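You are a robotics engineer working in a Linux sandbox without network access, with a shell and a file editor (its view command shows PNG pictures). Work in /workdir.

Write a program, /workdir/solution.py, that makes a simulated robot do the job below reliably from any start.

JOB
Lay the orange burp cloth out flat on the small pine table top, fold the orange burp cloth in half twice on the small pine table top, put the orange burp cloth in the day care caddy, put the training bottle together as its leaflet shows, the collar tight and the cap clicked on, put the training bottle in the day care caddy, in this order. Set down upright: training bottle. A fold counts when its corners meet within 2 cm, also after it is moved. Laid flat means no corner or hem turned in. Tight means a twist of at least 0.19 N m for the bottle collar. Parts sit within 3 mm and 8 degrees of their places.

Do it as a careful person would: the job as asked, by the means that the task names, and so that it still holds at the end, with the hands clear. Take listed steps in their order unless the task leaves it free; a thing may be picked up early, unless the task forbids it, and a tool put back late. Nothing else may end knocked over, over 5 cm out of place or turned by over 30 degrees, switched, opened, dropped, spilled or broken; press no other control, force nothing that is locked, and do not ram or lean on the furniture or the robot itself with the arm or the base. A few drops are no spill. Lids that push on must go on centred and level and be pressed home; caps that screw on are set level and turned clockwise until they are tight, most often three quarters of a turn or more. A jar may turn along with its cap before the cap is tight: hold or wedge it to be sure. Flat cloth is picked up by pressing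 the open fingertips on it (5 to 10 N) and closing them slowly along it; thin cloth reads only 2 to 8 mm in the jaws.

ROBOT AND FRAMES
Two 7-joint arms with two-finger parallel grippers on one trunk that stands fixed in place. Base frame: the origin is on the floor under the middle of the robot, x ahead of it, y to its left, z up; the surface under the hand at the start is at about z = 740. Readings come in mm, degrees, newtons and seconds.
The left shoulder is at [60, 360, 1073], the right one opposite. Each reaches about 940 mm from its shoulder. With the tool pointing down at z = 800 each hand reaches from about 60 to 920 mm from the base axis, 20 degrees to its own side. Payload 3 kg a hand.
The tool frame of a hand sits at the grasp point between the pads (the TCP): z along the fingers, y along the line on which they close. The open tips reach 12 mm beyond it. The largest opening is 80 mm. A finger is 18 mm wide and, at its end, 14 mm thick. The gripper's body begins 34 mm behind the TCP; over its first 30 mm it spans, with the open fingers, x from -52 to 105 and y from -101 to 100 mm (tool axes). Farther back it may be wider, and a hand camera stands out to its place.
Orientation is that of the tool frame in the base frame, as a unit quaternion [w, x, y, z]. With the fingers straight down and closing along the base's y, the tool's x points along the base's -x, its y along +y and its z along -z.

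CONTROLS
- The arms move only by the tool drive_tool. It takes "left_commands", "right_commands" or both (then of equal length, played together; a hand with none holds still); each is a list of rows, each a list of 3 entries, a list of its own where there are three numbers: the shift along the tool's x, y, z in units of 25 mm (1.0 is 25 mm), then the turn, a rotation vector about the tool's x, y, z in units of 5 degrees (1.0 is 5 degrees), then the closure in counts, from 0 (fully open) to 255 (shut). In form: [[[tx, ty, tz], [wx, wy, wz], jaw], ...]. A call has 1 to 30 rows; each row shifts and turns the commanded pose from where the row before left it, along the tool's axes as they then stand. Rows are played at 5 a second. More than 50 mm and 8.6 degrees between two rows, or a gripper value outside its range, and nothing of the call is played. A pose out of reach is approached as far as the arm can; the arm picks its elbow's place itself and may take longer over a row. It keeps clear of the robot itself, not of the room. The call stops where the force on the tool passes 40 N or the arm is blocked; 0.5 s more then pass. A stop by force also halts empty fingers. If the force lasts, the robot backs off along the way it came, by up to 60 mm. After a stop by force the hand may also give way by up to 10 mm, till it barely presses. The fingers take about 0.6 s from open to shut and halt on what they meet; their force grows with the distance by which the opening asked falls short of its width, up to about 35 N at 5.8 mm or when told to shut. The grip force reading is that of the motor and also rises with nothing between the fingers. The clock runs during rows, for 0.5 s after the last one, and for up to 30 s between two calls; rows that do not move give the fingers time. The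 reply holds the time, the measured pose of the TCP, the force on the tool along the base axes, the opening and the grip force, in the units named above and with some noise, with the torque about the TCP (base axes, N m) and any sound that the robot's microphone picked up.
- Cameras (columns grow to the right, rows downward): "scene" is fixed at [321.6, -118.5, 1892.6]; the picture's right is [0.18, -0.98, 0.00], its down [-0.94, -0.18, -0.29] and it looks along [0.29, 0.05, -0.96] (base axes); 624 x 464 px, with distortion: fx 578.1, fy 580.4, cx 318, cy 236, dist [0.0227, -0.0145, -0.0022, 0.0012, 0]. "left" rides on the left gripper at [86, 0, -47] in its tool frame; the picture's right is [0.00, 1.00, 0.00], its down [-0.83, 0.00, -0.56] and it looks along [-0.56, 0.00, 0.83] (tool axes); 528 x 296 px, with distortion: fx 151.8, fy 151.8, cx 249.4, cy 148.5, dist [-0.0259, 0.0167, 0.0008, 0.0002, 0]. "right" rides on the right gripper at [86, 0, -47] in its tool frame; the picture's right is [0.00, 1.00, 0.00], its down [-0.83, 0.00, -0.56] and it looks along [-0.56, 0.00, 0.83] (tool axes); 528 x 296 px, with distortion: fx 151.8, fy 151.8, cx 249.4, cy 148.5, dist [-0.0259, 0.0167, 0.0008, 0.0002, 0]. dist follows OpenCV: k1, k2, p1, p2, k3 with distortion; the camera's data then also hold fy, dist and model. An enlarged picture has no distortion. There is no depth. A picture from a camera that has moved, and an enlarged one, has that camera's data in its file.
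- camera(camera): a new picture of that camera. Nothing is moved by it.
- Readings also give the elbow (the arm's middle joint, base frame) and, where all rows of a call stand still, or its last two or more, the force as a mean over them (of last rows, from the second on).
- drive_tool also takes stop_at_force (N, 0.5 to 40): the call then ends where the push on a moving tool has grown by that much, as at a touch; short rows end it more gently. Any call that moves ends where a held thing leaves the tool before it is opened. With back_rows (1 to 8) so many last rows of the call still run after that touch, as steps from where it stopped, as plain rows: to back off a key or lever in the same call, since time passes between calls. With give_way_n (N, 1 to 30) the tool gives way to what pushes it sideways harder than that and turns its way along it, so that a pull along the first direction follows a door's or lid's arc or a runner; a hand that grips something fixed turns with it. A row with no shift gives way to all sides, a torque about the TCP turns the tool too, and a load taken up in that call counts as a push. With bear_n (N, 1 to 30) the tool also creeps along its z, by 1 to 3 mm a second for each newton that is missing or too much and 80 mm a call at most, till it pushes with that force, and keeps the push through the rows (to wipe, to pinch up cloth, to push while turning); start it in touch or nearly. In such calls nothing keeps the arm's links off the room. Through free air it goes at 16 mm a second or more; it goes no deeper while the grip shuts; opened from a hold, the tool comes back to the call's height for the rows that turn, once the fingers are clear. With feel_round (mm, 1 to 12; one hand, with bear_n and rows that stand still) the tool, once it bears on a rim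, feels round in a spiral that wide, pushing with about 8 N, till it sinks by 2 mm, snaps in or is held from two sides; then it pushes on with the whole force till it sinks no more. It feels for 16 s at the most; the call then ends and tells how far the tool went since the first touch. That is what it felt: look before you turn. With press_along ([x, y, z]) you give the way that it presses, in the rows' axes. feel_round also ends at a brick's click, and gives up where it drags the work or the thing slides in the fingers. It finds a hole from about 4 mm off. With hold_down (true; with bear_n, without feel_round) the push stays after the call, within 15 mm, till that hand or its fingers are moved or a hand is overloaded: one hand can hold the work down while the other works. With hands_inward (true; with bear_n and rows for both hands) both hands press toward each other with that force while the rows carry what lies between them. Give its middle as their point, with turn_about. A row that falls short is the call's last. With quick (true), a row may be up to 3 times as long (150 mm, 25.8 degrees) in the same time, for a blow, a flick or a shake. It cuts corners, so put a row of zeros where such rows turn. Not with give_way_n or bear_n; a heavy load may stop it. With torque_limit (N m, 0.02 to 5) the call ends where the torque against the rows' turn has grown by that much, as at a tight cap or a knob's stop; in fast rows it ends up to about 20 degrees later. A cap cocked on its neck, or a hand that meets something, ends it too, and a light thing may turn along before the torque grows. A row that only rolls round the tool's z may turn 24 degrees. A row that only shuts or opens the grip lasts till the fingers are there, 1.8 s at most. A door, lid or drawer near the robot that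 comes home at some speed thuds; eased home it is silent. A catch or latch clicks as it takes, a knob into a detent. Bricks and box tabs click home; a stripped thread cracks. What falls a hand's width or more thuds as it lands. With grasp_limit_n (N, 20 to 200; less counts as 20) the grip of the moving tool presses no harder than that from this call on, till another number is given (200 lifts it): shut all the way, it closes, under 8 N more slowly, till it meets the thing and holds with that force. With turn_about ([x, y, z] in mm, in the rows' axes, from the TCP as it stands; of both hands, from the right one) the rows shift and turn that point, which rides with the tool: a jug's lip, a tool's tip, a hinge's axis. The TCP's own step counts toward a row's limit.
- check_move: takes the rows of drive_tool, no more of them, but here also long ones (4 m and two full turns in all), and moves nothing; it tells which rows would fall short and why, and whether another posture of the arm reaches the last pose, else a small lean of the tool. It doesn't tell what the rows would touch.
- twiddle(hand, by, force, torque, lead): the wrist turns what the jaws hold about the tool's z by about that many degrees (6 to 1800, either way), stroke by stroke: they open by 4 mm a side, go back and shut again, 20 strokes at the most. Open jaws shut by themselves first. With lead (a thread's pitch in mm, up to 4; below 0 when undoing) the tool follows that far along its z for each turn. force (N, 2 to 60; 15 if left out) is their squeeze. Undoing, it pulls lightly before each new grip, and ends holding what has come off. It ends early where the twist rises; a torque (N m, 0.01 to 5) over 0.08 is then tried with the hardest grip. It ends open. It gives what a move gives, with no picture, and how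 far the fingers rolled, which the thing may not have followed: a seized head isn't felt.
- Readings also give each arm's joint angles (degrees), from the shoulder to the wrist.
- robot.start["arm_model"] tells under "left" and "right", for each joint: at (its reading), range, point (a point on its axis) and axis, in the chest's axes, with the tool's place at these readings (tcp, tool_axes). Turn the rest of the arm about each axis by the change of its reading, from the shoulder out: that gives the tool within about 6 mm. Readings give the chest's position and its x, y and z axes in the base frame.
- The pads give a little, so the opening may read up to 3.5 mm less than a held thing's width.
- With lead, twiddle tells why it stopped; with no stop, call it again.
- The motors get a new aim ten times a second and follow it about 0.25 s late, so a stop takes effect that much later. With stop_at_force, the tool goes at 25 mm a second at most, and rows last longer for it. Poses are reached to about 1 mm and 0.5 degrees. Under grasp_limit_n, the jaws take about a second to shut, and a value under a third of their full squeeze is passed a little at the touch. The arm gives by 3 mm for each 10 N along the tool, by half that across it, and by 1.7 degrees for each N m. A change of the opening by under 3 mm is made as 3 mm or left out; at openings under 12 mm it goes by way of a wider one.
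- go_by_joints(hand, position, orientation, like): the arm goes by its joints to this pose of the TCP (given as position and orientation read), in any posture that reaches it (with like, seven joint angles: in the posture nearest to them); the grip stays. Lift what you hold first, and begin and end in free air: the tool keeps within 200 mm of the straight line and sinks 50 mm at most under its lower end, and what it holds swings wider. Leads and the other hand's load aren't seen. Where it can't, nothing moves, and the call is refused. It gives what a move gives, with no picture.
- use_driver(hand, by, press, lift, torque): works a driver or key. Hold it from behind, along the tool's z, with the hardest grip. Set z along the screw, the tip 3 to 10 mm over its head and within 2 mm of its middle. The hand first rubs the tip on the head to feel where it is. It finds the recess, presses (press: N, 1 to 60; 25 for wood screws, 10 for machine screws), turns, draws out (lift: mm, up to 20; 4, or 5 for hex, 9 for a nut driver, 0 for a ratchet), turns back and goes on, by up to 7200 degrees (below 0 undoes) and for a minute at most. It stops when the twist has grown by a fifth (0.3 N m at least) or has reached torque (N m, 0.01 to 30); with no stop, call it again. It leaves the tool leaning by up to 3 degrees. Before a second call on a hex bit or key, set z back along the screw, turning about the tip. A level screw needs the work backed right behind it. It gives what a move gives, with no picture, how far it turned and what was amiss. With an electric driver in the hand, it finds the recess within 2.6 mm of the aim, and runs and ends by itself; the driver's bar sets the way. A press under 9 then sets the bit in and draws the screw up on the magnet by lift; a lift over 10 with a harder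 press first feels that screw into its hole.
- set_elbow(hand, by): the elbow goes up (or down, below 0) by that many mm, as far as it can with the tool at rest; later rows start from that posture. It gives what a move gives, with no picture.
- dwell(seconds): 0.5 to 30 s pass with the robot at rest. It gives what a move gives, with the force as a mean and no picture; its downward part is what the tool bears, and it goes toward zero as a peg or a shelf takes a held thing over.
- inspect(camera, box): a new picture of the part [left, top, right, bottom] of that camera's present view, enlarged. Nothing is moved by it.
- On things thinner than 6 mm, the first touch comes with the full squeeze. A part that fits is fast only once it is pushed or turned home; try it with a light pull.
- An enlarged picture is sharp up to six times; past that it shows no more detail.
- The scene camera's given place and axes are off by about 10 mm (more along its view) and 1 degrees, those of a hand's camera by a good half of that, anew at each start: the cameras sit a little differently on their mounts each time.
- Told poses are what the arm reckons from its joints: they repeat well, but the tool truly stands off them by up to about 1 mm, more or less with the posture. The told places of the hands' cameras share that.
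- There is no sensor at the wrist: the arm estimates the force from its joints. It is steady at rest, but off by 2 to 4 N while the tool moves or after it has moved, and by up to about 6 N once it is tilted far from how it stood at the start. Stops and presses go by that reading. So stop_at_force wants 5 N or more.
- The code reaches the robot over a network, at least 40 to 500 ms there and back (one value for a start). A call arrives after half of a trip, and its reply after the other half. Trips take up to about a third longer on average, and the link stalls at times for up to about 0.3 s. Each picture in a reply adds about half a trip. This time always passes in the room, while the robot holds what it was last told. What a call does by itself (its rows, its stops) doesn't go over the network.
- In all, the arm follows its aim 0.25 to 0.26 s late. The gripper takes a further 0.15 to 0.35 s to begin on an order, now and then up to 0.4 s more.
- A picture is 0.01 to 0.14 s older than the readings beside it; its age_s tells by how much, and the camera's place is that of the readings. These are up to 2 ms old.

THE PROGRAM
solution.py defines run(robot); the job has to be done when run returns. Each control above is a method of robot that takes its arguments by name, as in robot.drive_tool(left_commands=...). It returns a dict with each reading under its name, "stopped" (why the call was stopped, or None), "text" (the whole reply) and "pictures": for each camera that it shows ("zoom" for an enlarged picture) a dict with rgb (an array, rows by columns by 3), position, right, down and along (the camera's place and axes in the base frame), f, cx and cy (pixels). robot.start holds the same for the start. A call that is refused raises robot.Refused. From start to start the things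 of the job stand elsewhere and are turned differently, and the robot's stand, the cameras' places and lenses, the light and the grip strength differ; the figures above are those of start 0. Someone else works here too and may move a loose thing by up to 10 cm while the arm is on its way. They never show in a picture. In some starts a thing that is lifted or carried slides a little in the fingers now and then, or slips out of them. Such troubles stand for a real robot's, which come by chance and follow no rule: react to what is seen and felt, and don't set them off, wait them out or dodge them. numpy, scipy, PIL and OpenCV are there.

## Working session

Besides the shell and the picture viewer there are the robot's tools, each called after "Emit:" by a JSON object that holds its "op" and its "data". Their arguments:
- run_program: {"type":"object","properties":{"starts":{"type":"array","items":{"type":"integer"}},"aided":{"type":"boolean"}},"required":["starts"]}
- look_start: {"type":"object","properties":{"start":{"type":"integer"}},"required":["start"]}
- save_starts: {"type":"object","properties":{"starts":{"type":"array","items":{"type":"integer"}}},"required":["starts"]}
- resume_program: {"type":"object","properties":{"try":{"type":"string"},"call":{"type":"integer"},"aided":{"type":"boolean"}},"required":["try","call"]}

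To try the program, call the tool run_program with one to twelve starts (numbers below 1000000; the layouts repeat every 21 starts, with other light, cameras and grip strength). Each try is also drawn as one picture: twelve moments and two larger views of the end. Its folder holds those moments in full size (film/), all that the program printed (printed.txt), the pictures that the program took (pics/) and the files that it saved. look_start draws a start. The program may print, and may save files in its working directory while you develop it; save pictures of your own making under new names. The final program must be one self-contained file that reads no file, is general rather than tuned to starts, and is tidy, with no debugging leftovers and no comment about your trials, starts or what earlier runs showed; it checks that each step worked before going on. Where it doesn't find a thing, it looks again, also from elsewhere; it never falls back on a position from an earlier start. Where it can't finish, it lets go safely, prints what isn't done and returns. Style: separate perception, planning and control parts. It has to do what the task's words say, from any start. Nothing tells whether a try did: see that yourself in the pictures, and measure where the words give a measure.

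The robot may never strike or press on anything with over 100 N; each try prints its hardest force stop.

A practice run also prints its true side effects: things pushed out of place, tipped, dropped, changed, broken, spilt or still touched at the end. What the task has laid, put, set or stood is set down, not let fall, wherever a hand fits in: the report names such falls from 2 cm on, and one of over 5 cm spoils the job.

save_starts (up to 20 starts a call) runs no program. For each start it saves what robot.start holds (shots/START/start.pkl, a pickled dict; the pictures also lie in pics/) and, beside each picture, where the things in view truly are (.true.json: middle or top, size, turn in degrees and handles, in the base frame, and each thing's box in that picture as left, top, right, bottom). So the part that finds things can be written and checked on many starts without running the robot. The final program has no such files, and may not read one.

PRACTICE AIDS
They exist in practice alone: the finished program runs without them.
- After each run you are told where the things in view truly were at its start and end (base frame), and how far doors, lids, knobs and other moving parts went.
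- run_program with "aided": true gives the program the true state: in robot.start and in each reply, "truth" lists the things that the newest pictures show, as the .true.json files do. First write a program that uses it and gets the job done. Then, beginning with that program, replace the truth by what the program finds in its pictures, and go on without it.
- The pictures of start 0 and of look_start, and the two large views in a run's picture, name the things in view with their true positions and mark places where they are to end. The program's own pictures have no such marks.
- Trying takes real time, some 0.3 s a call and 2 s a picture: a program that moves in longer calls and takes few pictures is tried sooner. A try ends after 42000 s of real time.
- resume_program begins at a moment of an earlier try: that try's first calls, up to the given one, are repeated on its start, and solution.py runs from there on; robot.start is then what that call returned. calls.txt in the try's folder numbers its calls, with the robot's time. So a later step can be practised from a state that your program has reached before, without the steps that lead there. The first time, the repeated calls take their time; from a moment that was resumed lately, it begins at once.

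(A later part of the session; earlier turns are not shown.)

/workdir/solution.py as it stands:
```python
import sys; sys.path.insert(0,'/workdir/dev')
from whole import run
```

```bash
cd /workdir && wc -l src/*.py && cat dev/use.sh && ls dev && cat src/10_base.py src/20_control.py
```

```text
  115 src/10_base.py
  101 src/20_control.py
  227 src/30_vision.py
  272 src/40_things.py
  355 src/50_planning.py
  154 src/60_station.py
  228 src/70_cloth.py
  266 src/80_bottle.py
   31 src/90_run.py
 1749 total
#!/bin/bash
# use.sh NAME: point solution.py at a dev module; use.sh final: build the self-contained file
if [ "$1" = final ]; then cat /workdir/src/*.py > /workdir/solution.py; else printf "import sys; sys.path.insert(0,'/workdir/dev')\nfrom $1 import run\n" > /workdir/solution.py; fi
__pycache__
asm.py
bench.py
bl.sh
cl.sh
clothonly.py
clothx.py
collect.py
devlib.py
e1.py
e2.py
e3.py
e4.py
e5.py
ed.py
edge.py
elbow.py
emu.py
f1rel.py
f1stat.py
f2.py
folds.sh
last.sh
layouts.py
lib0.py
mont.py
pic_at.py
plot.py
q.py
queue.json
quiet.txt
results.txt
sheet.py
show.sh
sp.sh
st.sh
t_arm.py
t_cal.py
t_cloth.py
t_col.py
t_edge.py
t_hem.py
t_hem2.py
t_hem3.py
t_look.py
t_over.py
t_pad.py
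t_plan.py
t_prof.py
t_prof2.py
t_scene.py
t_top.py
t_true.py
t_w.py
use.sh
wall.py
whole.py
wrap.py
"""Fold the burp cloth, assemble the training bottle and pack both into the day care caddy.

Millimetres, degrees and newtons in the base frame throughout. A hand's pose is the vector
(x, y, z, yaw, lean_x, lean_y): the fingers point down, are turned by yaw about the vertical,
and the wrist then leans toward (lean_x, lean_y) by that vector's length.
"""
from contextlib import suppress
from dataclasses import dataclass
from functools import cached_property
from itertools import combinations, product, takewhile

import cv2
import numpy as np
from scipy import ndimage, optimize
from scipy.spatial.transform import Rotation

LEFT, RIGHT = "left", "right"
TABLE_Z = 740.0
TIP = 12.0
FULL_OPENING = 80.0
SHOULDER = {LEFT: np.array([60.0, 360.0, 1073.0]), RIGHT: np.array([60.0, -360.0, 1073.0])}
CAMERA_ON_TOOL = np.array([86.0, 0.0, -47.0])
CAMERA_AXES = np.array([[0.0, 1.0, 0.0], [-0.827, 0.0, -0.562], [-0.562, 0.0, 0.827]])
TCP_IN_CAMERA = np.array([0.0, 44.7, 87.2])
PADS_IN_CAMERA, PAD_SPACING = np.array([-0.3, 42.2, 85.9]), 87.6
BEYOND_FINGERS, WHOLE_PICTURE = 0.26, 2.0


class Trouble(Exception):
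    """A step did not have its intended effect."""


class Dropped(Trouble):
    """What a hand held has slipped out of it."""


# ======================================================================================
# Geometry
# ======================================================================================

def unit(vector):
    return np.asarray(vector, float) / np.linalg.norm(vector)


def heading(angle):
    return np.array([np.cos(np.radians(angle)), np.sin(np.radians(angle))])


def bearing(vector):
    return np.degrees(np.arctan2(vector[1], vector[0]))


def wrap(angle, around=0.0, period=360.0):
    return (angle - around + period / 2) % period - period / 2 + around


def turned(points, angle):
    """Level points (..., 2) turned about the origin."""
    cos, sin = heading(angle)
    return np.asarray(points, float) @ np.array([[cos, sin], [-sin, cos]])


def pose(xy, z, yaw=0.0, lean=(0.0, 0.0)):
    return np.array([xy[0], xy[1], z, yaw, lean[0], lean[1]], float)


def shifted(start, dx=0.0, dy=0.0, dz=0.0):
    return start + np.array([dx, dy, dz, 0.0, 0.0, 0.0])


def leaning(lean):
    return Rotation.from_rotvec([-lean[1], lean[0], 0.0], degrees=True).as_matrix()


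def tool_axes(hand_pose):
    """The tool's x, y and z axes as columns."""
    turn = Rotation.from_euler("z", hand_pose[3], degrees=True).as_matrix()
    return leaning(hand_pose[4:6]) @ turn @ np.diag([-1.0, 1.0, -1.0])


def middle_yaw(hand, xy):
    """The middle of the wrist's range of turn when the hand is over xy."""
    return bearing(np.asarray(xy)[:2] - SHOULDER[hand][:2]) + (45.0 if hand == RIGHT else -45.0)


def pose_from_reading(hand, position, quaternion):
    axes = Rotation.from_quat(np.roll(quaternion, -1)).as_matrix()
    up = -axes[:, 2]
    lean = np.degrees(np.arctan2(np.hypot(up[0], up[1]), up[2])) * heading(bearing(up))
    yaw = bearing(-(leaning(lean).T @ axes)[:, 0])
    return pose(position, position[2], wrap(yaw, middle_yaw(hand, position)), lean)


def camera_over(target, distance, yaw, tilt):
    """The pose that puts the hand camera straight over target, the tool tilted to bring it into view."""
    result = pose(target, 0.0, yaw, tilt * heading(yaw))
    result[:3] = np.asarray(target, float) + [0.0, 0.0, distance] - tool_axes(result) @ CAMERA_ON_TOOL
    return result


def tool_points(model, angles):
    """The TCP and a point on each of the tool's axes, in the chest's frame, at these joint angles."""
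    points = np.vstack([model["tcp"], model["tcp"] + 100 * np.array(model["tool_axes"])])
    for angle, at, axis, point in reversed(list(zip(angles, model["at"], model["axis"], model["point"]))):
        points = Rotation.from_rotvec(np.multiply(axis, angle - at), degrees=True).apply(points - point) + point
    return points


def twisted_posture(model, angles, twist):
    """The joint angles that keep the tool in place and have the third joint as near to twist as they can."""
    low, high = np.transpose(model["range"])
    start = tool_points(model, angles)
    guess = np.clip(angles + (twist - angles[2]) * np.array([-1, 0, 1, 0, 0, 0, 0]), low + 3, high - 3)
    return optimize.least_squares(lambda trial: np.r_[(tool_points(model, trial) - start).ravel(), trial[2] - twist],
                                  guess, bounds=(low + 2, high - 2)).x.tolist()


# ======================================================================================
# Control
# ======================================================================================

class Arms:
    """Drives the hands through poses and keeps the latest readings."""

    ROWS_PER_CALL = 30

    def __init__(self, robot):
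        self.robot = robot
        self.readings = dict(robot.start)
        self.asked_opening = {LEFT: FULL_OPENING, RIGHT: FULL_OPENING}

    def pose(self, hand):
        return pose_from_reading(hand, self.readings[hand + "_position"], self.readings[hand + "_orientation"])

    def opening(self, hand):
        return self.readings[hand + "_width"]

    @staticmethod
    def command(shift, turn, opening):
        return [(np.asarray(shift) / 25).tolist(), (np.asarray(turn) / 5).tolist(),
                float(np.clip(255 * (1 - opening / FULL_OPENING), 0, 255))]

    def drive(self, steps, **options):
        """Plays steps, hand -> [(shift, turn, opening)] in the tool's axes; returns why it stopped, or None."""
        for first in range(0, len(next(iter(steps.values()))), self.ROWS_PER_CALL):
            commands = {}
            for hand, rows in steps.items():
                rows = rows[first:first + self.ROWS_PER_CALL]
                commands[hand + "_commands"] = [self.command(*row) for row in rows]
                self.asked_opening[hand] = rows[-1][2]
            self.readings.update(self.robot.drive_tool(**commands, **options))
            if "left the tool" in (self.readings["stopped"] or ""):
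                raise Dropped("something slipped out of a hand")
            if self.readings["stopped"]:
                return self.readings["stopped"]
        return None

    def steps_along(self, hand, track, openings=None):
        track = [self.pose(hand), *track]
        axes = [tool_axes(p) for p in track]
        return [(axes[i].T @ (track[i + 1][:3] - track[i][:3]),
                 Rotation.from_matrix(axes[i].T @ axes[i + 1]).as_rotvec(degrees=True),
                 self.asked_opening[hand] if openings is None else openings[i])
                for i in range(len(track) - 1)]

    def can_follow(self, hand, track):
        rows = [self.command(*step) for step in self.steps_along(hand, track)]
        return "fall short" not in self.robot.check_move(**{hand + "_commands": rows})["text"]

    def follow(self, tracks, openings=None, **options):
        """Plays one row for each pose of the tracks, hand -> [pose]."""
        return self.drive({hand: self.steps_along(hand, track, openings) for hand, track in tracks.items()}, **options)

    def try_move(self, ways, step=40.0, turn=8.0, rest=0, **options):
        """Moves the hands together along straight lines through their waypoints, hand -> [pose]."""
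        tracks = {hand: [self.pose(hand)] for hand in ways}
        for goals in zip(*ways.values()):
            changes = [goal - track[-1] for goal, track in zip(goals, tracks.values())]
            count = int(np.ceil(max(max(np.linalg.norm(c[:3]) / step, (abs(c[3]) + np.hypot(*c[4:])) / turn, 1)
                                    for c in changes)))
            for change, track in zip(changes, tracks.values()):
                track.extend([track[-1] + change * i / count for i in range(1, count + 1)])
        return self.follow({hand: track[1:] + track[-1:] * rest for hand, track in tracks.items()}, **options)

    def is_at(self, goals, tolerance):
        misses = [self.pose(hand) - goal for hand, goal in goals.items()]
        return all(np.linalg.norm(miss[:3]) < tolerance and np.linalg.norm(miss[3:]) < tolerance + 1 for miss in misses)

    def move_together(self, goals, step=40.0, tolerance=3.0, **options):
        """Moves the hands straight to their goals, hand -> pose; raises Trouble if they do not get there."""
        for _ in range(3):
            stopped = self.try_move({hand: [goal] for hand, goal in goals.items()}, step, **options)
            if self.is_at(goals, tolerance):
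                return
            if stopped and "reach" not in stopped:
                break
        raise Trouble(f"a hand did not get where it was sent ({stopped or 'out of reach'})")

    def move(self, hand, goal, step=40.0, **options):
        self.move_together({hand: goal}, step, **options)

    def straighten_right_arm(self, twist=-5.0):
        """Undoes, high in the air, the twist that the upper arm gathers and that would swing the elbow at the wall."""
        angles = self.readings["right_joint angles"]
        if self.pose(RIGHT)[2] > 930 and abs(angles[2] - twist) > 8:
            like = twisted_posture(self.robot.start["arm_model"][RIGHT], angles, twist)
            with suppress(self.robot.Refused):
                self.readings.update(self.robot.go_by_joints(hand=RIGHT, position=self.readings["right_position"],
                                                             orientation=self.readings["right_orientation"], like=like))

    def hold(self, hands, rows, **options):
        """Rows that stand still, e.g. to let a press build up."""
        return self.drive({h: [((0, 0, 0), (0, 0, 0), self.asked_opening[h])] * rows for h in hands}, **options)

    def set_opening(self, hands, opening, rows=1, **options):
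        return self.drive({h: [((0, 0, 0), (0, 0, 0), opening)] * rows for h in hands}, **options)
```

```bash
cd /workdir && cat src/30_vision.py src/40_things.py
```

```text
# ======================================================================================
# Perception: cameras and colours
# ======================================================================================

@dataclass(frozen=True)
class Colour:
    """A sector in the plane of log(red/green) and log(blue/green), with the pine top at its origin."""
    hue: float
    spread: float
    weakest: float
    strongest: float = 9.0


def ramp(value, threshold, width):
    return np.clip(0.5 + (value - threshold) / width, 0, 1)


class Grid:
    """A level lattice of points over a rectangle; the first index runs along x, the second along y."""

    def __init__(self, low, high, pitch):
        self.low, self.pitch = np.array(low, float), pitch
        steps = [np.arange(a, b, pitch) for a, b in zip(low, high)]
        self.xy = np.stack(np.meshgrid(*steps, indexing="ij"), -1)

    @classmethod
    def around(cls, centre, half, pitch):
        return cls(np.asarray(centre)[:2] - half, np.asarray(centre)[:2] + half + pitch / 2, pitch)

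    def locate(self, pixels):
        """Positions of OpenCV's (column, row) points in an image over this grid."""
        return self.low + self.pitch * np.asarray(pixels, float).reshape(-1, 2)[:, ::-1]

    def best(self, scores):
        """The position and the value of the highest score."""
        index = np.unravel_index(np.nan_to_num(scores, nan=-1e9).argmax(), scores.shape)
        return self.xy[index], scores[index]


class View:
    """A hand camera's picture. mount is the camera's error of place and turn, wood the pine top's tint."""

    def __init__(self, picture, mount=np.zeros(6), wood=np.zeros(2)):
        told = np.array([picture["right"], picture["down"], picture["along"]], float)
        self.axes = Rotation.from_rotvec(mount[3:], degrees=True).as_matrix() @ told
        self.centre = picture["pose"][:3] - (TCP_IN_CAMERA + mount[:3]) @ self.axes
        self.focal = np.array([picture["f"], picture.get("fy", picture["f"])], float)
        self.principal = np.array([picture["cx"], picture["cy"]], float)
        self.distortion = np.array(picture.get("dist", np.zeros(5)), float)
        self.rgb, self.wood = np.asarray(picture["rgb"], np.float32), wood

    @cached_property
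    def log_colour(self):
        return np.log(cv2.GaussianBlur(self.rgb, (0, 0), 0.7) + 6.0)

    @cached_property
    def tint(self):
        return (self.log_colour[..., [0, 2]] - self.log_colour[..., [1]] - self.wood).astype(np.float32)

    def likeness(self, colour):
        """For each pixel, from 0 to 1, how well it has that colour."""
        strength = np.linalg.norm(self.tint, axis=2)
        off_hue = np.abs(wrap(np.degrees(np.arctan2(self.tint[..., 1], self.tint[..., 0])) - colour.hue))
        return (ramp(strength, colour.weakest, colour.weakest) * ramp(-strength, -colour.strongest, 0.15)
                * ramp(-off_hue, -colour.spread, 15.0))

    @cached_property
    def wooden(self):
        """For each pixel, from 0 to 1, how well it looks like the pine top."""
        tinted = ramp(-np.linalg.norm(self.tint, axis=2), -0.16, 0.1)
        light = self.log_colour[..., 1]
        usual = np.percentile(light[tinted >= min(0.5, tinted.max())], 70)
        return tinted * ramp(light, usual - 0.4, 0.5)

    @cached_property
    def redness(self):
        """For each pixel, how much redder it is than pine and than anything grey."""
        return self.tint[..., 0] + 0.38 * self.tint[..., 1]

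    @cached_property
    def cloth(self):
        """For each pixel, from 0 to 1, how well it looks like the cloth, which pales where it is bright."""
        red = np.exp(self.log_colour[..., 0])
        reddish = ramp(self.redness, np.interp(red, (76, 196), (0.11, 0.052)), 0.06) * ramp(-self.redness, -0.5, 0.1)
        glaring = ramp(red, 215, 20) * self.likeness(Colour(-55, 35, 0.2))
        return np.maximum(reddish * ramp(-self.tint[..., 1], -0.28, 0.1), glaring)

    def project(self, xy, z):
        """Pixels of the points xy (..., 2) at height z; far off the picture for points that are out of view."""
        local = (xy - self.centre[:2]) @ self.axes[:, :2].T + np.multiply.outer(z - self.centre[2], self.axes[:, 2])
        depth = np.maximum(local[..., 2], 1e-3)
        x, y = np.clip(local[..., 0] / depth, -3, 3), np.clip(local[..., 1] / depth, -3, 3)
        k1, k2, p1, p2, k3 = self.distortion
        r2 = x * x + y * y
        gain = 1 + r2 * (k1 + r2 * (k2 + r2 * k3))
        bent = np.stack([x * gain + 2 * p1 * x * y + p2 * (r2 + 2 * x * x),
                         y * gain + p1 * (r2 + 2 * y * y) + 2 * p2 * x * y], -1)
        return bent * self.focal + self.principal

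    def sample(self, image, xy, z=TABLE_Z, lowest=BEYOND_FINGERS):
        """The values of image at the points xy (..., 2) at height z; NaN where the camera cannot see them."""
        pixels = self.project(xy, z).astype(np.float32)
        rows = max(1, int(self.principal[1] + lowest * self.focal[1]))
        values = cv2.remap(np.ascontiguousarray(image[:rows], np.float32), pixels.reshape(-1, pixels.shape[-2], 2),
                           None, cv2.INTER_LINEAR, borderValue=(np.nan,) * 4)
        return values.reshape(pixels.shape[:-1] + image.shape[2:])


def find_wood_tint(pictures):
    """The commonest warm tint straight under the camera, which is that of the pine top."""
    views = [View(picture) for picture in pictures]
    tints = np.concatenate([v.sample(v.tint, Grid.around(v.centre + [120, 0, 0], 250, 4.0).xy).reshape(-1, 2)
                            for v in views])
    tints = tints[np.isfinite(tints[:, 0])]
    warm = tints[(tints[:, 1] < -0.18) & (tints[:, 0] < 0.36)]
    if len(warm) < 500:
        raise Trouble("a hand camera does not see the pine table")
    tint = np.median(warm, axis=0)
    for _ in range(5):
        tint = np.mean(tints[np.linalg.norm(tints - tint, axis=1) < 0.1], axis=0)
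    return tint


def blur_within(values, valid, sigma):
    weight = cv2.GaussianBlur(valid.astype(np.float32), (0, 0), sigma)
    return cv2.GaussianBlur(np.where(valid, values, 0).astype(np.float32), (0, 0), sigma) / (weight + 1e-6)


def find_mount_shift(pictures):
    """How far the black finger pads stand off their usual place before the camera, in pictures of the open hand."""
    top, left = int(pictures[0]["cy"]) + 15, int(pictures[0]["cx"]) - 135
    bright = np.max([np.mean(p["rgb"], axis=2) for p in pictures], axis=0)[top:top + 115, left:left + 270]
    dark = ndimage.binary_opening(bright < 0.47 * np.median(bright), iterations=2)
    blobs = sorted(cv2.findContours(dark.astype(np.uint8), cv2.RETR_EXTERNAL, cv2.CHAIN_APPROX_NONE)[0],
                   key=cv2.contourArea)[-2:]
    if len(blobs) < 2 or cv2.contourArea(blobs[0]) < 350:
        raise Trouble("a hand camera does not see its finger pads")
    moments = [cv2.moments(cv2.convexHull(blob)) for blob in blobs]
    pixels = np.array([[m["m10"] / m["m00"] + left, m["m01"] / m["m00"] + top] for m in moments])
    view = View(pictures[0])
    slopes = cv2.undistortPoints((pixels - view.principal)[:, None] / view.focal, np.eye(3), view.distortion)[:, 0]
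    depth = PAD_SPACING / np.linalg.norm(slopes[0] - slopes[1])
    return depth * np.append(slopes.mean(0), 1.0) - PADS_IN_CAMERA


def plane_motion(picture, xy):
    """How the table points xy seem to move for each degree that the camera is turned on its mount, (..., 2, 3)."""
    view = View(picture)
    rays = np.dstack([xy - view.centre[:2], np.full(xy.shape[:2], TABLE_Z - view.centre[2])]) @ view.axes.T
    columns = []
    for change in np.eye(6)[3:] * 0.1:
        moved = View(picture, change)
        aims = rays @ moved.axes
        seen_at = moved.centre[:2] + aims[..., :2] * (TABLE_Z - moved.centre[2]) / aims[..., 2:]
        columns.append((seen_at - xy) / 0.1)
    return np.stack(columns, -1)


def find_mount_error(pictures, wood):
    """How the camera really sits on its hand; its turn is the one at which the table looks alike from all poses."""
    views = [View(picture, wood=wood) for picture in pictures]
    grid = Grid.around(views[0].centre + [100, 0, 0], 360, 3.0)
    motions = [plane_motion(picture, grid.xy) for picture in pictures]
    prior = np.eye(3) / 0.6 ** 2
    mount = np.append(find_mount_shift(pictures), np.zeros(3))
    for sigma in (4, 4, 4, 2, 2, 2, 1, 1, 1, 1):
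        details, slopes, usable = [], [], []
        for picture, view in zip(pictures, views):
            planes = View(picture, mount).sample(np.dstack([view.tint, view.log_colour[..., 1]]), grid.xy)
            wooden = np.linalg.norm(planes[..., :2], axis=2) < 0.17
            if sigma > 2:
                valid, values = np.isfinite(planes[..., 0]), wooden * 0.3
                near_wood = cv2.GaussianBlur(wooden.astype(np.float32), (0, 0), 3 * sigma) > 0.6
            else:
                valid, values = ndimage.binary_erosion(wooden, iterations=2), planes[..., 2]
                near_wood = valid
            details.append(blur_within(values, valid, sigma) - blur_within(values, valid, 3 * sigma))
            slopes.append(np.stack(np.gradient(details[-1], grid.pitch), -1))
            usable.append(ndimage.binary_erosion(valid, iterations=2 * sigma) & near_wood)
        normal, pull = np.zeros((3, 3)), np.zeros(3)
        for a, b in combinations(range(len(pictures)), 2):
            both = usable[a] & usable[b]
            if both.sum() < 100:
                continue
            miss = (details[a] - details[b])[both]
            change = np.einsum("ni,nij->nj", (slopes[a] + slopes[b])[both] / 2, motions[a][both] - motions[b][both])
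            weight = 1 / (miss ** 2 + 4 * np.median(miss ** 2) + 1e-9) / (4 * sigma ** 2)
            normal += change.T @ (change * weight[:, None])
            pull += change.T @ (miss * weight)
        mount[3:] += np.linalg.solve(normal + prior, pull - prior @ mount[3:])
    return mount


class Eyes:
    """Takes calibrated pictures with the hand cameras."""

    SIZE = np.array([528, 296])

    def __init__(self, robot, arms):
        self.robot, self.arms = robot, arms
        self.calibration = {}

    def picture(self, hand, box=None):
        reply = self.robot.camera(camera=hand) if box is None else self.robot.inspect(camera=hand, box=box)
        return {**reply["pictures"][hand if box is None else "zoom"], "pose": self.arms.pose(hand)}

    def calibrate(self, hand, pictures):
        """Learns a camera from pictures of the table; returns them as views."""
        wood = find_wood_tint(pictures)
        self.calibration[hand] = (find_mount_error(pictures, wood), wood, pictures[0])
        return [View(picture, *self.calibration[hand][:2]) for picture in pictures]

    def look(self, hand, xy=None, half=None, heights=(TABLE_Z,)):
        """The whole view, or the part of it that holds a rectangle about xy at these heights."""
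        mount, wood, sample = self.calibration[hand]
        if xy is None:
            return View(self.picture(hand), mount, wood)
        here = self.arms.pose(hand)
        right, down, along = CAMERA_AXES @ tool_axes(here).T
        whole = View({**sample, "pose": here, "right": right, "down": down, "along": along}, mount)
        corners = np.asarray(xy) + half * np.array([[1, 1], [1, -1], [-1, 1], [-1, -1]])
        pixels = np.clip(np.concatenate([whole.project(corners, z) for z in heights]), 0, self.SIZE)
        size = self.SIZE * np.clip(np.max(np.ptp(pixels, axis=0) / self.SIZE), 1 / 6, 1)
        low = np.clip((pixels.min(0) + pixels.max(0) - size) / 2, 0, self.SIZE - size)
        return View(self.picture(hand, [int(v) for v in (*low, *(low + size))]), mount, wood)


# ======================================================================================
# Perception: the things of the job
# ======================================================================================

TABLE_SIZE = np.array([720.0, 935.0])
CADDY_SIZE, CADDY_RIM_Z, CADDY_FLOOR_Z, CADDY_WALL = np.array([340.0, 210.0]), 800.0, 744.0, 4.0
LEAFLET_SIZE, LEAFLET_HEIGHT = np.array([192.0, 420.0]), 265.0
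CLOTH_SIZE = np.array([272.0, 372.0])
CADDY, PAPER = Colour(120, 22, 0.33, 0.8), Colour(112, 35, 0.18, 0.65)


@dataclass(frozen=True)
class Part:
    """A round part of the bottle. profile lists (radius, height) pairs; span is its farthest reach from its axis."""
    name: str
    colour: Colour
    profile: tuple
    span: float
    height: float


BOTTLE = Part("bottle", Colour(115, 30, 0.13, 0.42), ((32, 0), (32, 4), (28.8, 76), (20.7, 98)), 32, 98)
BAND = Part("name band", Colour(3, 25, 0.35), ((32.7, 0), (32.7, 18)), 33, 18)
RING = Part("handle ring", Colour(-141, 30, 0.25), ((30, 0), (30, 5)), 58, 34)
VENT = Part("air vent", Colour(130, 20, 0.6), ((16.5, 0), (20.5, 10), (20.5, 12), (11.5, 22)), 21, 22)
NIPPLE = Part("nipple", Colour(-70, 18, 0.19), ((20.5, 0), (20.5, 2.5), (5.7, 34)), 21, 37)
COLLAR = Part("collar", Colour(75, 20, 0.55), ((26.2, 0), (26.2, 18), (22.4, 24)), 27, 24)
CAP = Part("cap", Colour(66, 25, 0.22, 0.82), ((25.5, 0), (25.5, 12), (17, 43)), 27, 43)
PARTS = (BOTTLE, BAND, RING, VENT, NIPPLE, COLLAR, CAP)
SEAT_Z = {BAND: 744.0, RING: 818.0, VENT: 828.0, NIPPLE: 840.0, COLLAR: 825.5, CAP: 844.0}
WHOLE = Part("training bottle", BOTTLE.colour, ((32, 0), (33, 22), (30, 83), (26, 116), (17, 147)), 58, 147)


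@dataclass
class Box:
    """A level rectangle."""
    centre: np.ndarray
    size: np.ndarray
    yaw: float = 0.0

    def point(self, along, across):
        """The point at these fractions, from -1 to 1, of the half size."""
        return self.centre + turned(np.stack(np.broadcast_arrays(along, across), -1) * self.size / 2, self.yaw)

    def distance(self, xy):
        """How far points lie outside the rectangle; below 0 inside it."""
        beyond = np.abs(turned(np.asarray(xy) - self.centre, -self.yaw)) - self.size / 2
        return np.linalg.norm(np.maximum(beyond, 0), axis=-1) + np.minimum(beyond.max(-1), 0)

    @property
    def corners(self):
        return self.point(np.array([-1, 1, 1, -1]), np.array([-1, -1, 1, 1]))

    @property
    def low(self):
        return self.corners.min(0)

    @property
    def high(self):
        return self.corners.max(0)


def mean_of_seen(values, least, axis=-1):
    """The mean of the values that are not NaN; NaN where those are fewer than least."""
    seen = np.isfinite(values).sum(axis)
    return np.where(seen >= least, np.nansum(values, axis) / np.maximum(seen, 1), np.nan)


def top_view(views, images, grid, z=TABLE_Z):
    """The mean of the views' images over a grid; NaN where no view reaches."""
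    return mean_of_seen(np.array([view.sample(image, grid.xy, z) for view, image in zip(views, images)]), 1, axis=0)


def blurred(view, image, xy, z, millimetres):
    sigma = millimetres * view.focal[0] / np.linalg.norm(view.centre - [*xy, z])
    return cv2.GaussianBlur(image.astype(np.float32), (0, 0), max(sigma, 0.3))


def edge_contrast(view, image, points, normals, z, margin, lowest=BEYOND_FINGERS):
    """The mean drop of image across an outline of points (..., n, 2) with outward normals."""
    contrast = (view.sample(image, points - margin * normals, z, lowest)
                - view.sample(image, points + margin * normals, z, lowest))
    return mean_of_seen(contrast, 0.6 * points.shape[-2])


def find_step(profile, positions):
    """Where a profile rises most steeply, and by how much."""
    rise = np.nan_to_num(np.convolve(profile, [1, 1, 1, 0, -1, -1, -1], "same") / 3)
    rise[:3] = rise[-3:] = 0
    peak = rise.argmax()
    weights = np.maximum(rise - 0.5 * rise[peak], 0) * (np.abs(np.arange(len(rise)) - peak) < 4)
    return np.sum(weights * positions) / max(weights.sum(), 1e-9), rise[peak]


def find_table(views):
    """The pine top, from its front edge and its left edge."""
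    grid = Grid((120, -520), (1000, 620), 2.0)
    wood = top_view(views, [view.wooden for view in views], grid)
    middle = np.abs(grid.xy[0, :, 1]) < 280
    front, front_step = find_step(mean_of_seen(wood[:, middle], 40), grid.xy[:, 0, 0])
    near = (grid.xy[:, 0, 0] > front + 10) & (grid.xy[:, 0, 0] < front + 380)
    left, left_step = find_step(-mean_of_seen(wood[near][:, grid.xy[0, :, 1] > 150], 40, axis=0),
                                grid.xy[0, grid.xy[0, :, 1] > 150, 1])
    if min(front_step, left_step) < 0.3:
        return None
    return Box(np.array([front, left]) + TABLE_SIZE * [0.5, -0.5], TABLE_SIZE)


def find_front_edge(view, table, y):
    """The x of the table's front edge, from a close view of its bare stretches near y."""
    grid = Grid((table.low[0] - 20, y - 140), (table.low[0] + 20, y + 140), 0.8)
    covered = np.nan_to_num(view.sample(view.cloth, grid.xy)).max(0) > 0.5
    wood = view.sample(view.wooden, grid.xy)[:, ~ndimage.binary_dilation(covered, iterations=12)]
    edge, step = find_step(mean_of_seen(wood, 20), grid.xy[:, 0, 0])
    return edge if step > 0.3 else table.low[0]


def fit_box(views, images, start, outline, z, reach, swing):
    """Shifts and turns the rectangle start till the images drop along outline: (fractions, outward normals)."""
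    box, (fractions, normals) = start, outline
    for pitch, turn in ((8.0, 3.0), (2.0, 1.0), (0.7, 0.3)):
        grid, margin = Grid.around(box.centre, reach, pitch), max(pitch, 2.0)
        smooth = [blurred(view, image, box.centre, z, 0.6 * margin) for view, image in zip(views, images)]
        fits = []
        for yaw in box.yaw + np.arange(-swing, swing + turn / 2, turn):
            points = grid.xy[..., None, :] + turned(fractions * box.size / 2, yaw)
            scores = [edge_contrast(view, image, points, turned(normals, yaw), z, margin)
                      for view, image in zip(views, smooth)]
            fits.append((*grid.best(mean_of_seen(np.array(scores), (len(views) + 1) // 2, axis=0)), yaw))
        centre, score, yaw = max(fits, key=lambda fit: np.nan_to_num(fit[1]))
        box, reach, swing = Box(centre, box.size, yaw), 1.5 * pitch, turn
    return box if score > 0.2 else None


def sides(*spans):
    """The outline for fit_box from (outward normal, from, to) for each side that is to be used."""
    points = [np.array(normal) + np.outer(np.linspace(a, b, int(12 * (b - a)) + 2), np.abs(normal[::-1]))
              for normal, a, b in spans]
    return np.concatenate(points), np.concatenate([np.tile(s[0], (len(p), 1)) for s, p in zip(spans, points)])


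def find_caddy(views, table):
    images = [view.likeness(CADDY) for view in views]
    grid = Grid(table.low, table.high, 5.0)
    filled = ndimage.uniform_filter(np.nan_to_num(top_view(views, images, grid, CADDY_RIM_Z)), CADDY_SIZE // 5,
                                    mode="constant")
    start = Box(grid.best(np.where(grid.xy[..., 1] < table.centre[1] - 100, filled, 0))[0], CADDY_SIZE)
    outline = sides(((0, 1), -0.8, 0.8), ((0, -1), -0.8, 0.8), ((1, 0), -0.7, 0.7), ((-1, 0), -0.7, 0.7))
    return fit_box(views, images, start, outline, CADDY_RIM_Z, 56.0, 24.0)


def find_leaflet(views, table):
    """The footprint of the standing leaflet, from its lower front edge."""
    start = Box(table.centre + [200.0, 0.0], LEAFLET_SIZE)
    outline = sides(((-1, 0), -0.98, 0.98), ((0, 1), -0.95, -0.8), ((0, -1), -0.95, -0.8))
    return fit_box(views, [view.likeness(PAPER) for view in views], start, outline, TABLE_Z, 160.0, 21.0)


def outline_match(view, image, part, places, base_z, margin, lowest=BEYOND_FINGERS):
    """How well image draws the outline of a part that stands at base_z, for each of its places (..., 2)."""
    radii, heights = np.array(part.profile, float).T
    drop = view.centre[2] - base_z
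    gains = drop / np.maximum(drop - heights, 1.0)
    normals = heading(np.arange(0.0, 360.0, 15.0)).T
    offsets = places - view.centre[:2]
    outermost = (gains * ((offsets @ normals.T)[..., None] + radii)).argmax(-1)
    rim = view.centre[:2] + gains[outermost, None] * (offsets[..., None, :] + radii[outermost, None] * normals)
    return edge_contrast(view, image, rim, normals, base_z, margin, lowest)


def find_upright(views, marks, low, high, lowest=BEYOND_FINGERS, allowed=None):
    """The axis of a stack of (part, base height) at an allowed place between low and high, and how well it fits."""
    layers = [(view, view.likeness(part.colour), part, z) for view in views for part, z in marks]
    grid = Grid(low, high, 4.0)
    for margin in (4.0, 1.5):
        middle = grid.xy.mean((0, 1))
        scores = [outline_match(view, blurred(view, image, middle, z, 0.6 * margin), part, grid.xy, z, margin, lowest)
                  for view, image, part, z in layers]
        scores = mean_of_seen(np.array(scores), (len(layers) + 1) // 2, axis=0)
        place, score = grid.best(np.where(allowed(grid.xy), scores, np.nan) if allowed else scores)
        grid = Grid.around(place, 5.0, 0.25)
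    return place, np.nan_to_num(score)


def find_handles(views, place, base_z=TABLE_Z):
    """The direction of the ring's handles, as a bearing."""
    angles, scores = np.arange(0.0, 180.0, 2.0), []
    for view in views:
        image = blurred(view, view.likeness(RING.colour), place, base_z, 1.5)
        scores += [view.sample(image, place + radius * heading(angles).T, base_z + height)
                   for radius, height in ((36, 4), (-36, 4), (42, 6), (-42, 6))]
    return angles[np.nan_to_num(scores).sum(0).argmax()]


@dataclass
class Cloth:
    """The cloth as seen from above. Its corners run near right, far right, far left, near left."""
    outline: np.ndarray
    area: float
    box: Box
    corners: np.ndarray


def find_cloth(view, centre, half, places, z=TABLE_Z + 3):
    """The cloth, if all of it is in view within half of centre; places tells where parts of a like colour stand."""
    grid = Grid.around(centre, half, 1.0)
    likeness = view.sample(view.cloth, grid.xy, z)
    for part in {BAND, NIPPLE} & set(places):
        likeness[np.linalg.norm(grid.xy - places[part], axis=2) < part.span + 8] *= 0
    mask = cv2.morphologyEx((np.nan_to_num(likeness) > 0.5).astype(np.uint8), cv2.MORPH_OPEN, np.ones((3, 3)))
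    mask = cv2.morphologyEx(mask, cv2.MORPH_CLOSE, cv2.getStructuringElement(cv2.MORPH_ELLIPSE, (13, 13)))
    contours = cv2.findContours(mask, cv2.RETR_EXTERNAL, cv2.CHAIN_APPROX_NONE)[0]
    contour = max(contours, key=cv2.contourArea, default=None)
    if contour is None or cv2.contourArea(contour) < 0.1 * CLOTH_SIZE.prod():
        return None
    unseen = ndimage.binary_dilation(np.isnan(likeness), iterations=3, border_value=1)
    if unseen[contour[:, 0, 1], contour[:, 0, 0]].any():
        return None
    outline = grid.locate(contour)
    middle, size, angle = cv2.minAreaRect(outline.astype(np.float32))
    yaw = wrap(angle, period=90.0)
    box = Box(np.array(middle), np.array(size if abs(wrap(angle - yaw, period=180.0)) < 45 else size[::-1]), yaw)
    return Cloth(outline, cv2.contourArea(contour), box, find_corners(outline))


def find_corners(outline):
    """The ends of the longest diagonal and the points farthest from it on either side."""
    hull = cv2.convexHull(outline.astype(np.float32))[:, 0].astype(float)
    lengths = np.linalg.norm(hull[:, None] - hull, axis=2)
    first, second = hull[list(np.unravel_index(lengths.argmax(), lengths.shape))]
    aside = (hull - first) @ turned(second - first, 90.0)
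    corners = np.array([first, hull[aside.argmin()], second, hull[aside.argmax()]])
    offsets = corners - corners.mean(0)
    return np.roll(corners, -np.argmin([abs(wrap(bearing(o) + 135.0)) for o in offsets]), axis=0)


def lane(start, direction, steps, width):
    """Points in lines side by side that run from start in a direction, (lines, steps, 2)."""
    return start + turned(np.stack(np.meshgrid(steps, np.arange(-width / 2, width / 2, 0.5)), -1), direction)


def find_hem(view, start, direction, width):
    """How far the cloth reaches from start in a direction, as a mean over a lane of that width."""
    steps = np.arange(0.0, 150.0, 0.5)
    seen = np.nan_to_num(view.sample(view.cloth, lane(start, direction, steps, width), TABLE_Z + 2, WHOLE_PICTURE))
    strips = np.array([strip.mean(0) for strip in np.array_split(seen, 5)])
    return steps[np.cumsum(strips - 0.5, axis=1).argmax(1)].mean()


def find_halves(view, pinch, direction):
    """How far the cloth reaches back and ahead from a pinching hand's pose, in a lane that the caddy does not hide."""
    steps = np.arange(70.0, 150.0)
    for inset in (14, 22, 30, 38):
        lanes = np.array([lane(pinch[:2] + inset * heading(pinch[3]), direction + turn, steps, 16.0)
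                          for turn in (180.0, 0.0)])
        if np.nan_to_num(view.sample(view.likeness(CADDY), lanes, TABLE_Z + 2, WHOLE_PICTURE)).mean() < 0.03:
            break
    seen = view.sample(view.redness.clip(-0.03, 0.17), lanes, TABLE_Z + 2, WHOLE_PICTURE)
    return [find_step(-profile, steps)[0] for profile in mean_of_seen(seen, 8, axis=1)]


def cloth_has_moved(view, cloth, centre):
    """Whether the cloth's outline near centre differs from what it was."""
    grid = Grid.around(centre, 90.0, 3.0)
    seen = view.sample(view.cloth, grid.xy, TABLE_Z + 3)
    known = np.zeros(seen.shape, np.uint8)
    cv2.fillPoly(known, [np.round((cloth.outline - grid.low) / grid.pitch).astype(np.int32)[:, ::-1]], 1)
    missing = ndimage.binary_erosion(known, iterations=3, border_value=1) & (seen < 0.2)
    extra = ~ndimage.binary_dilation(known, iterations=8) & (seen > 0.8)
    return ndimage.binary_opening(missing | extra, iterations=1).sum() * grid.pitch ** 2 > 500
```

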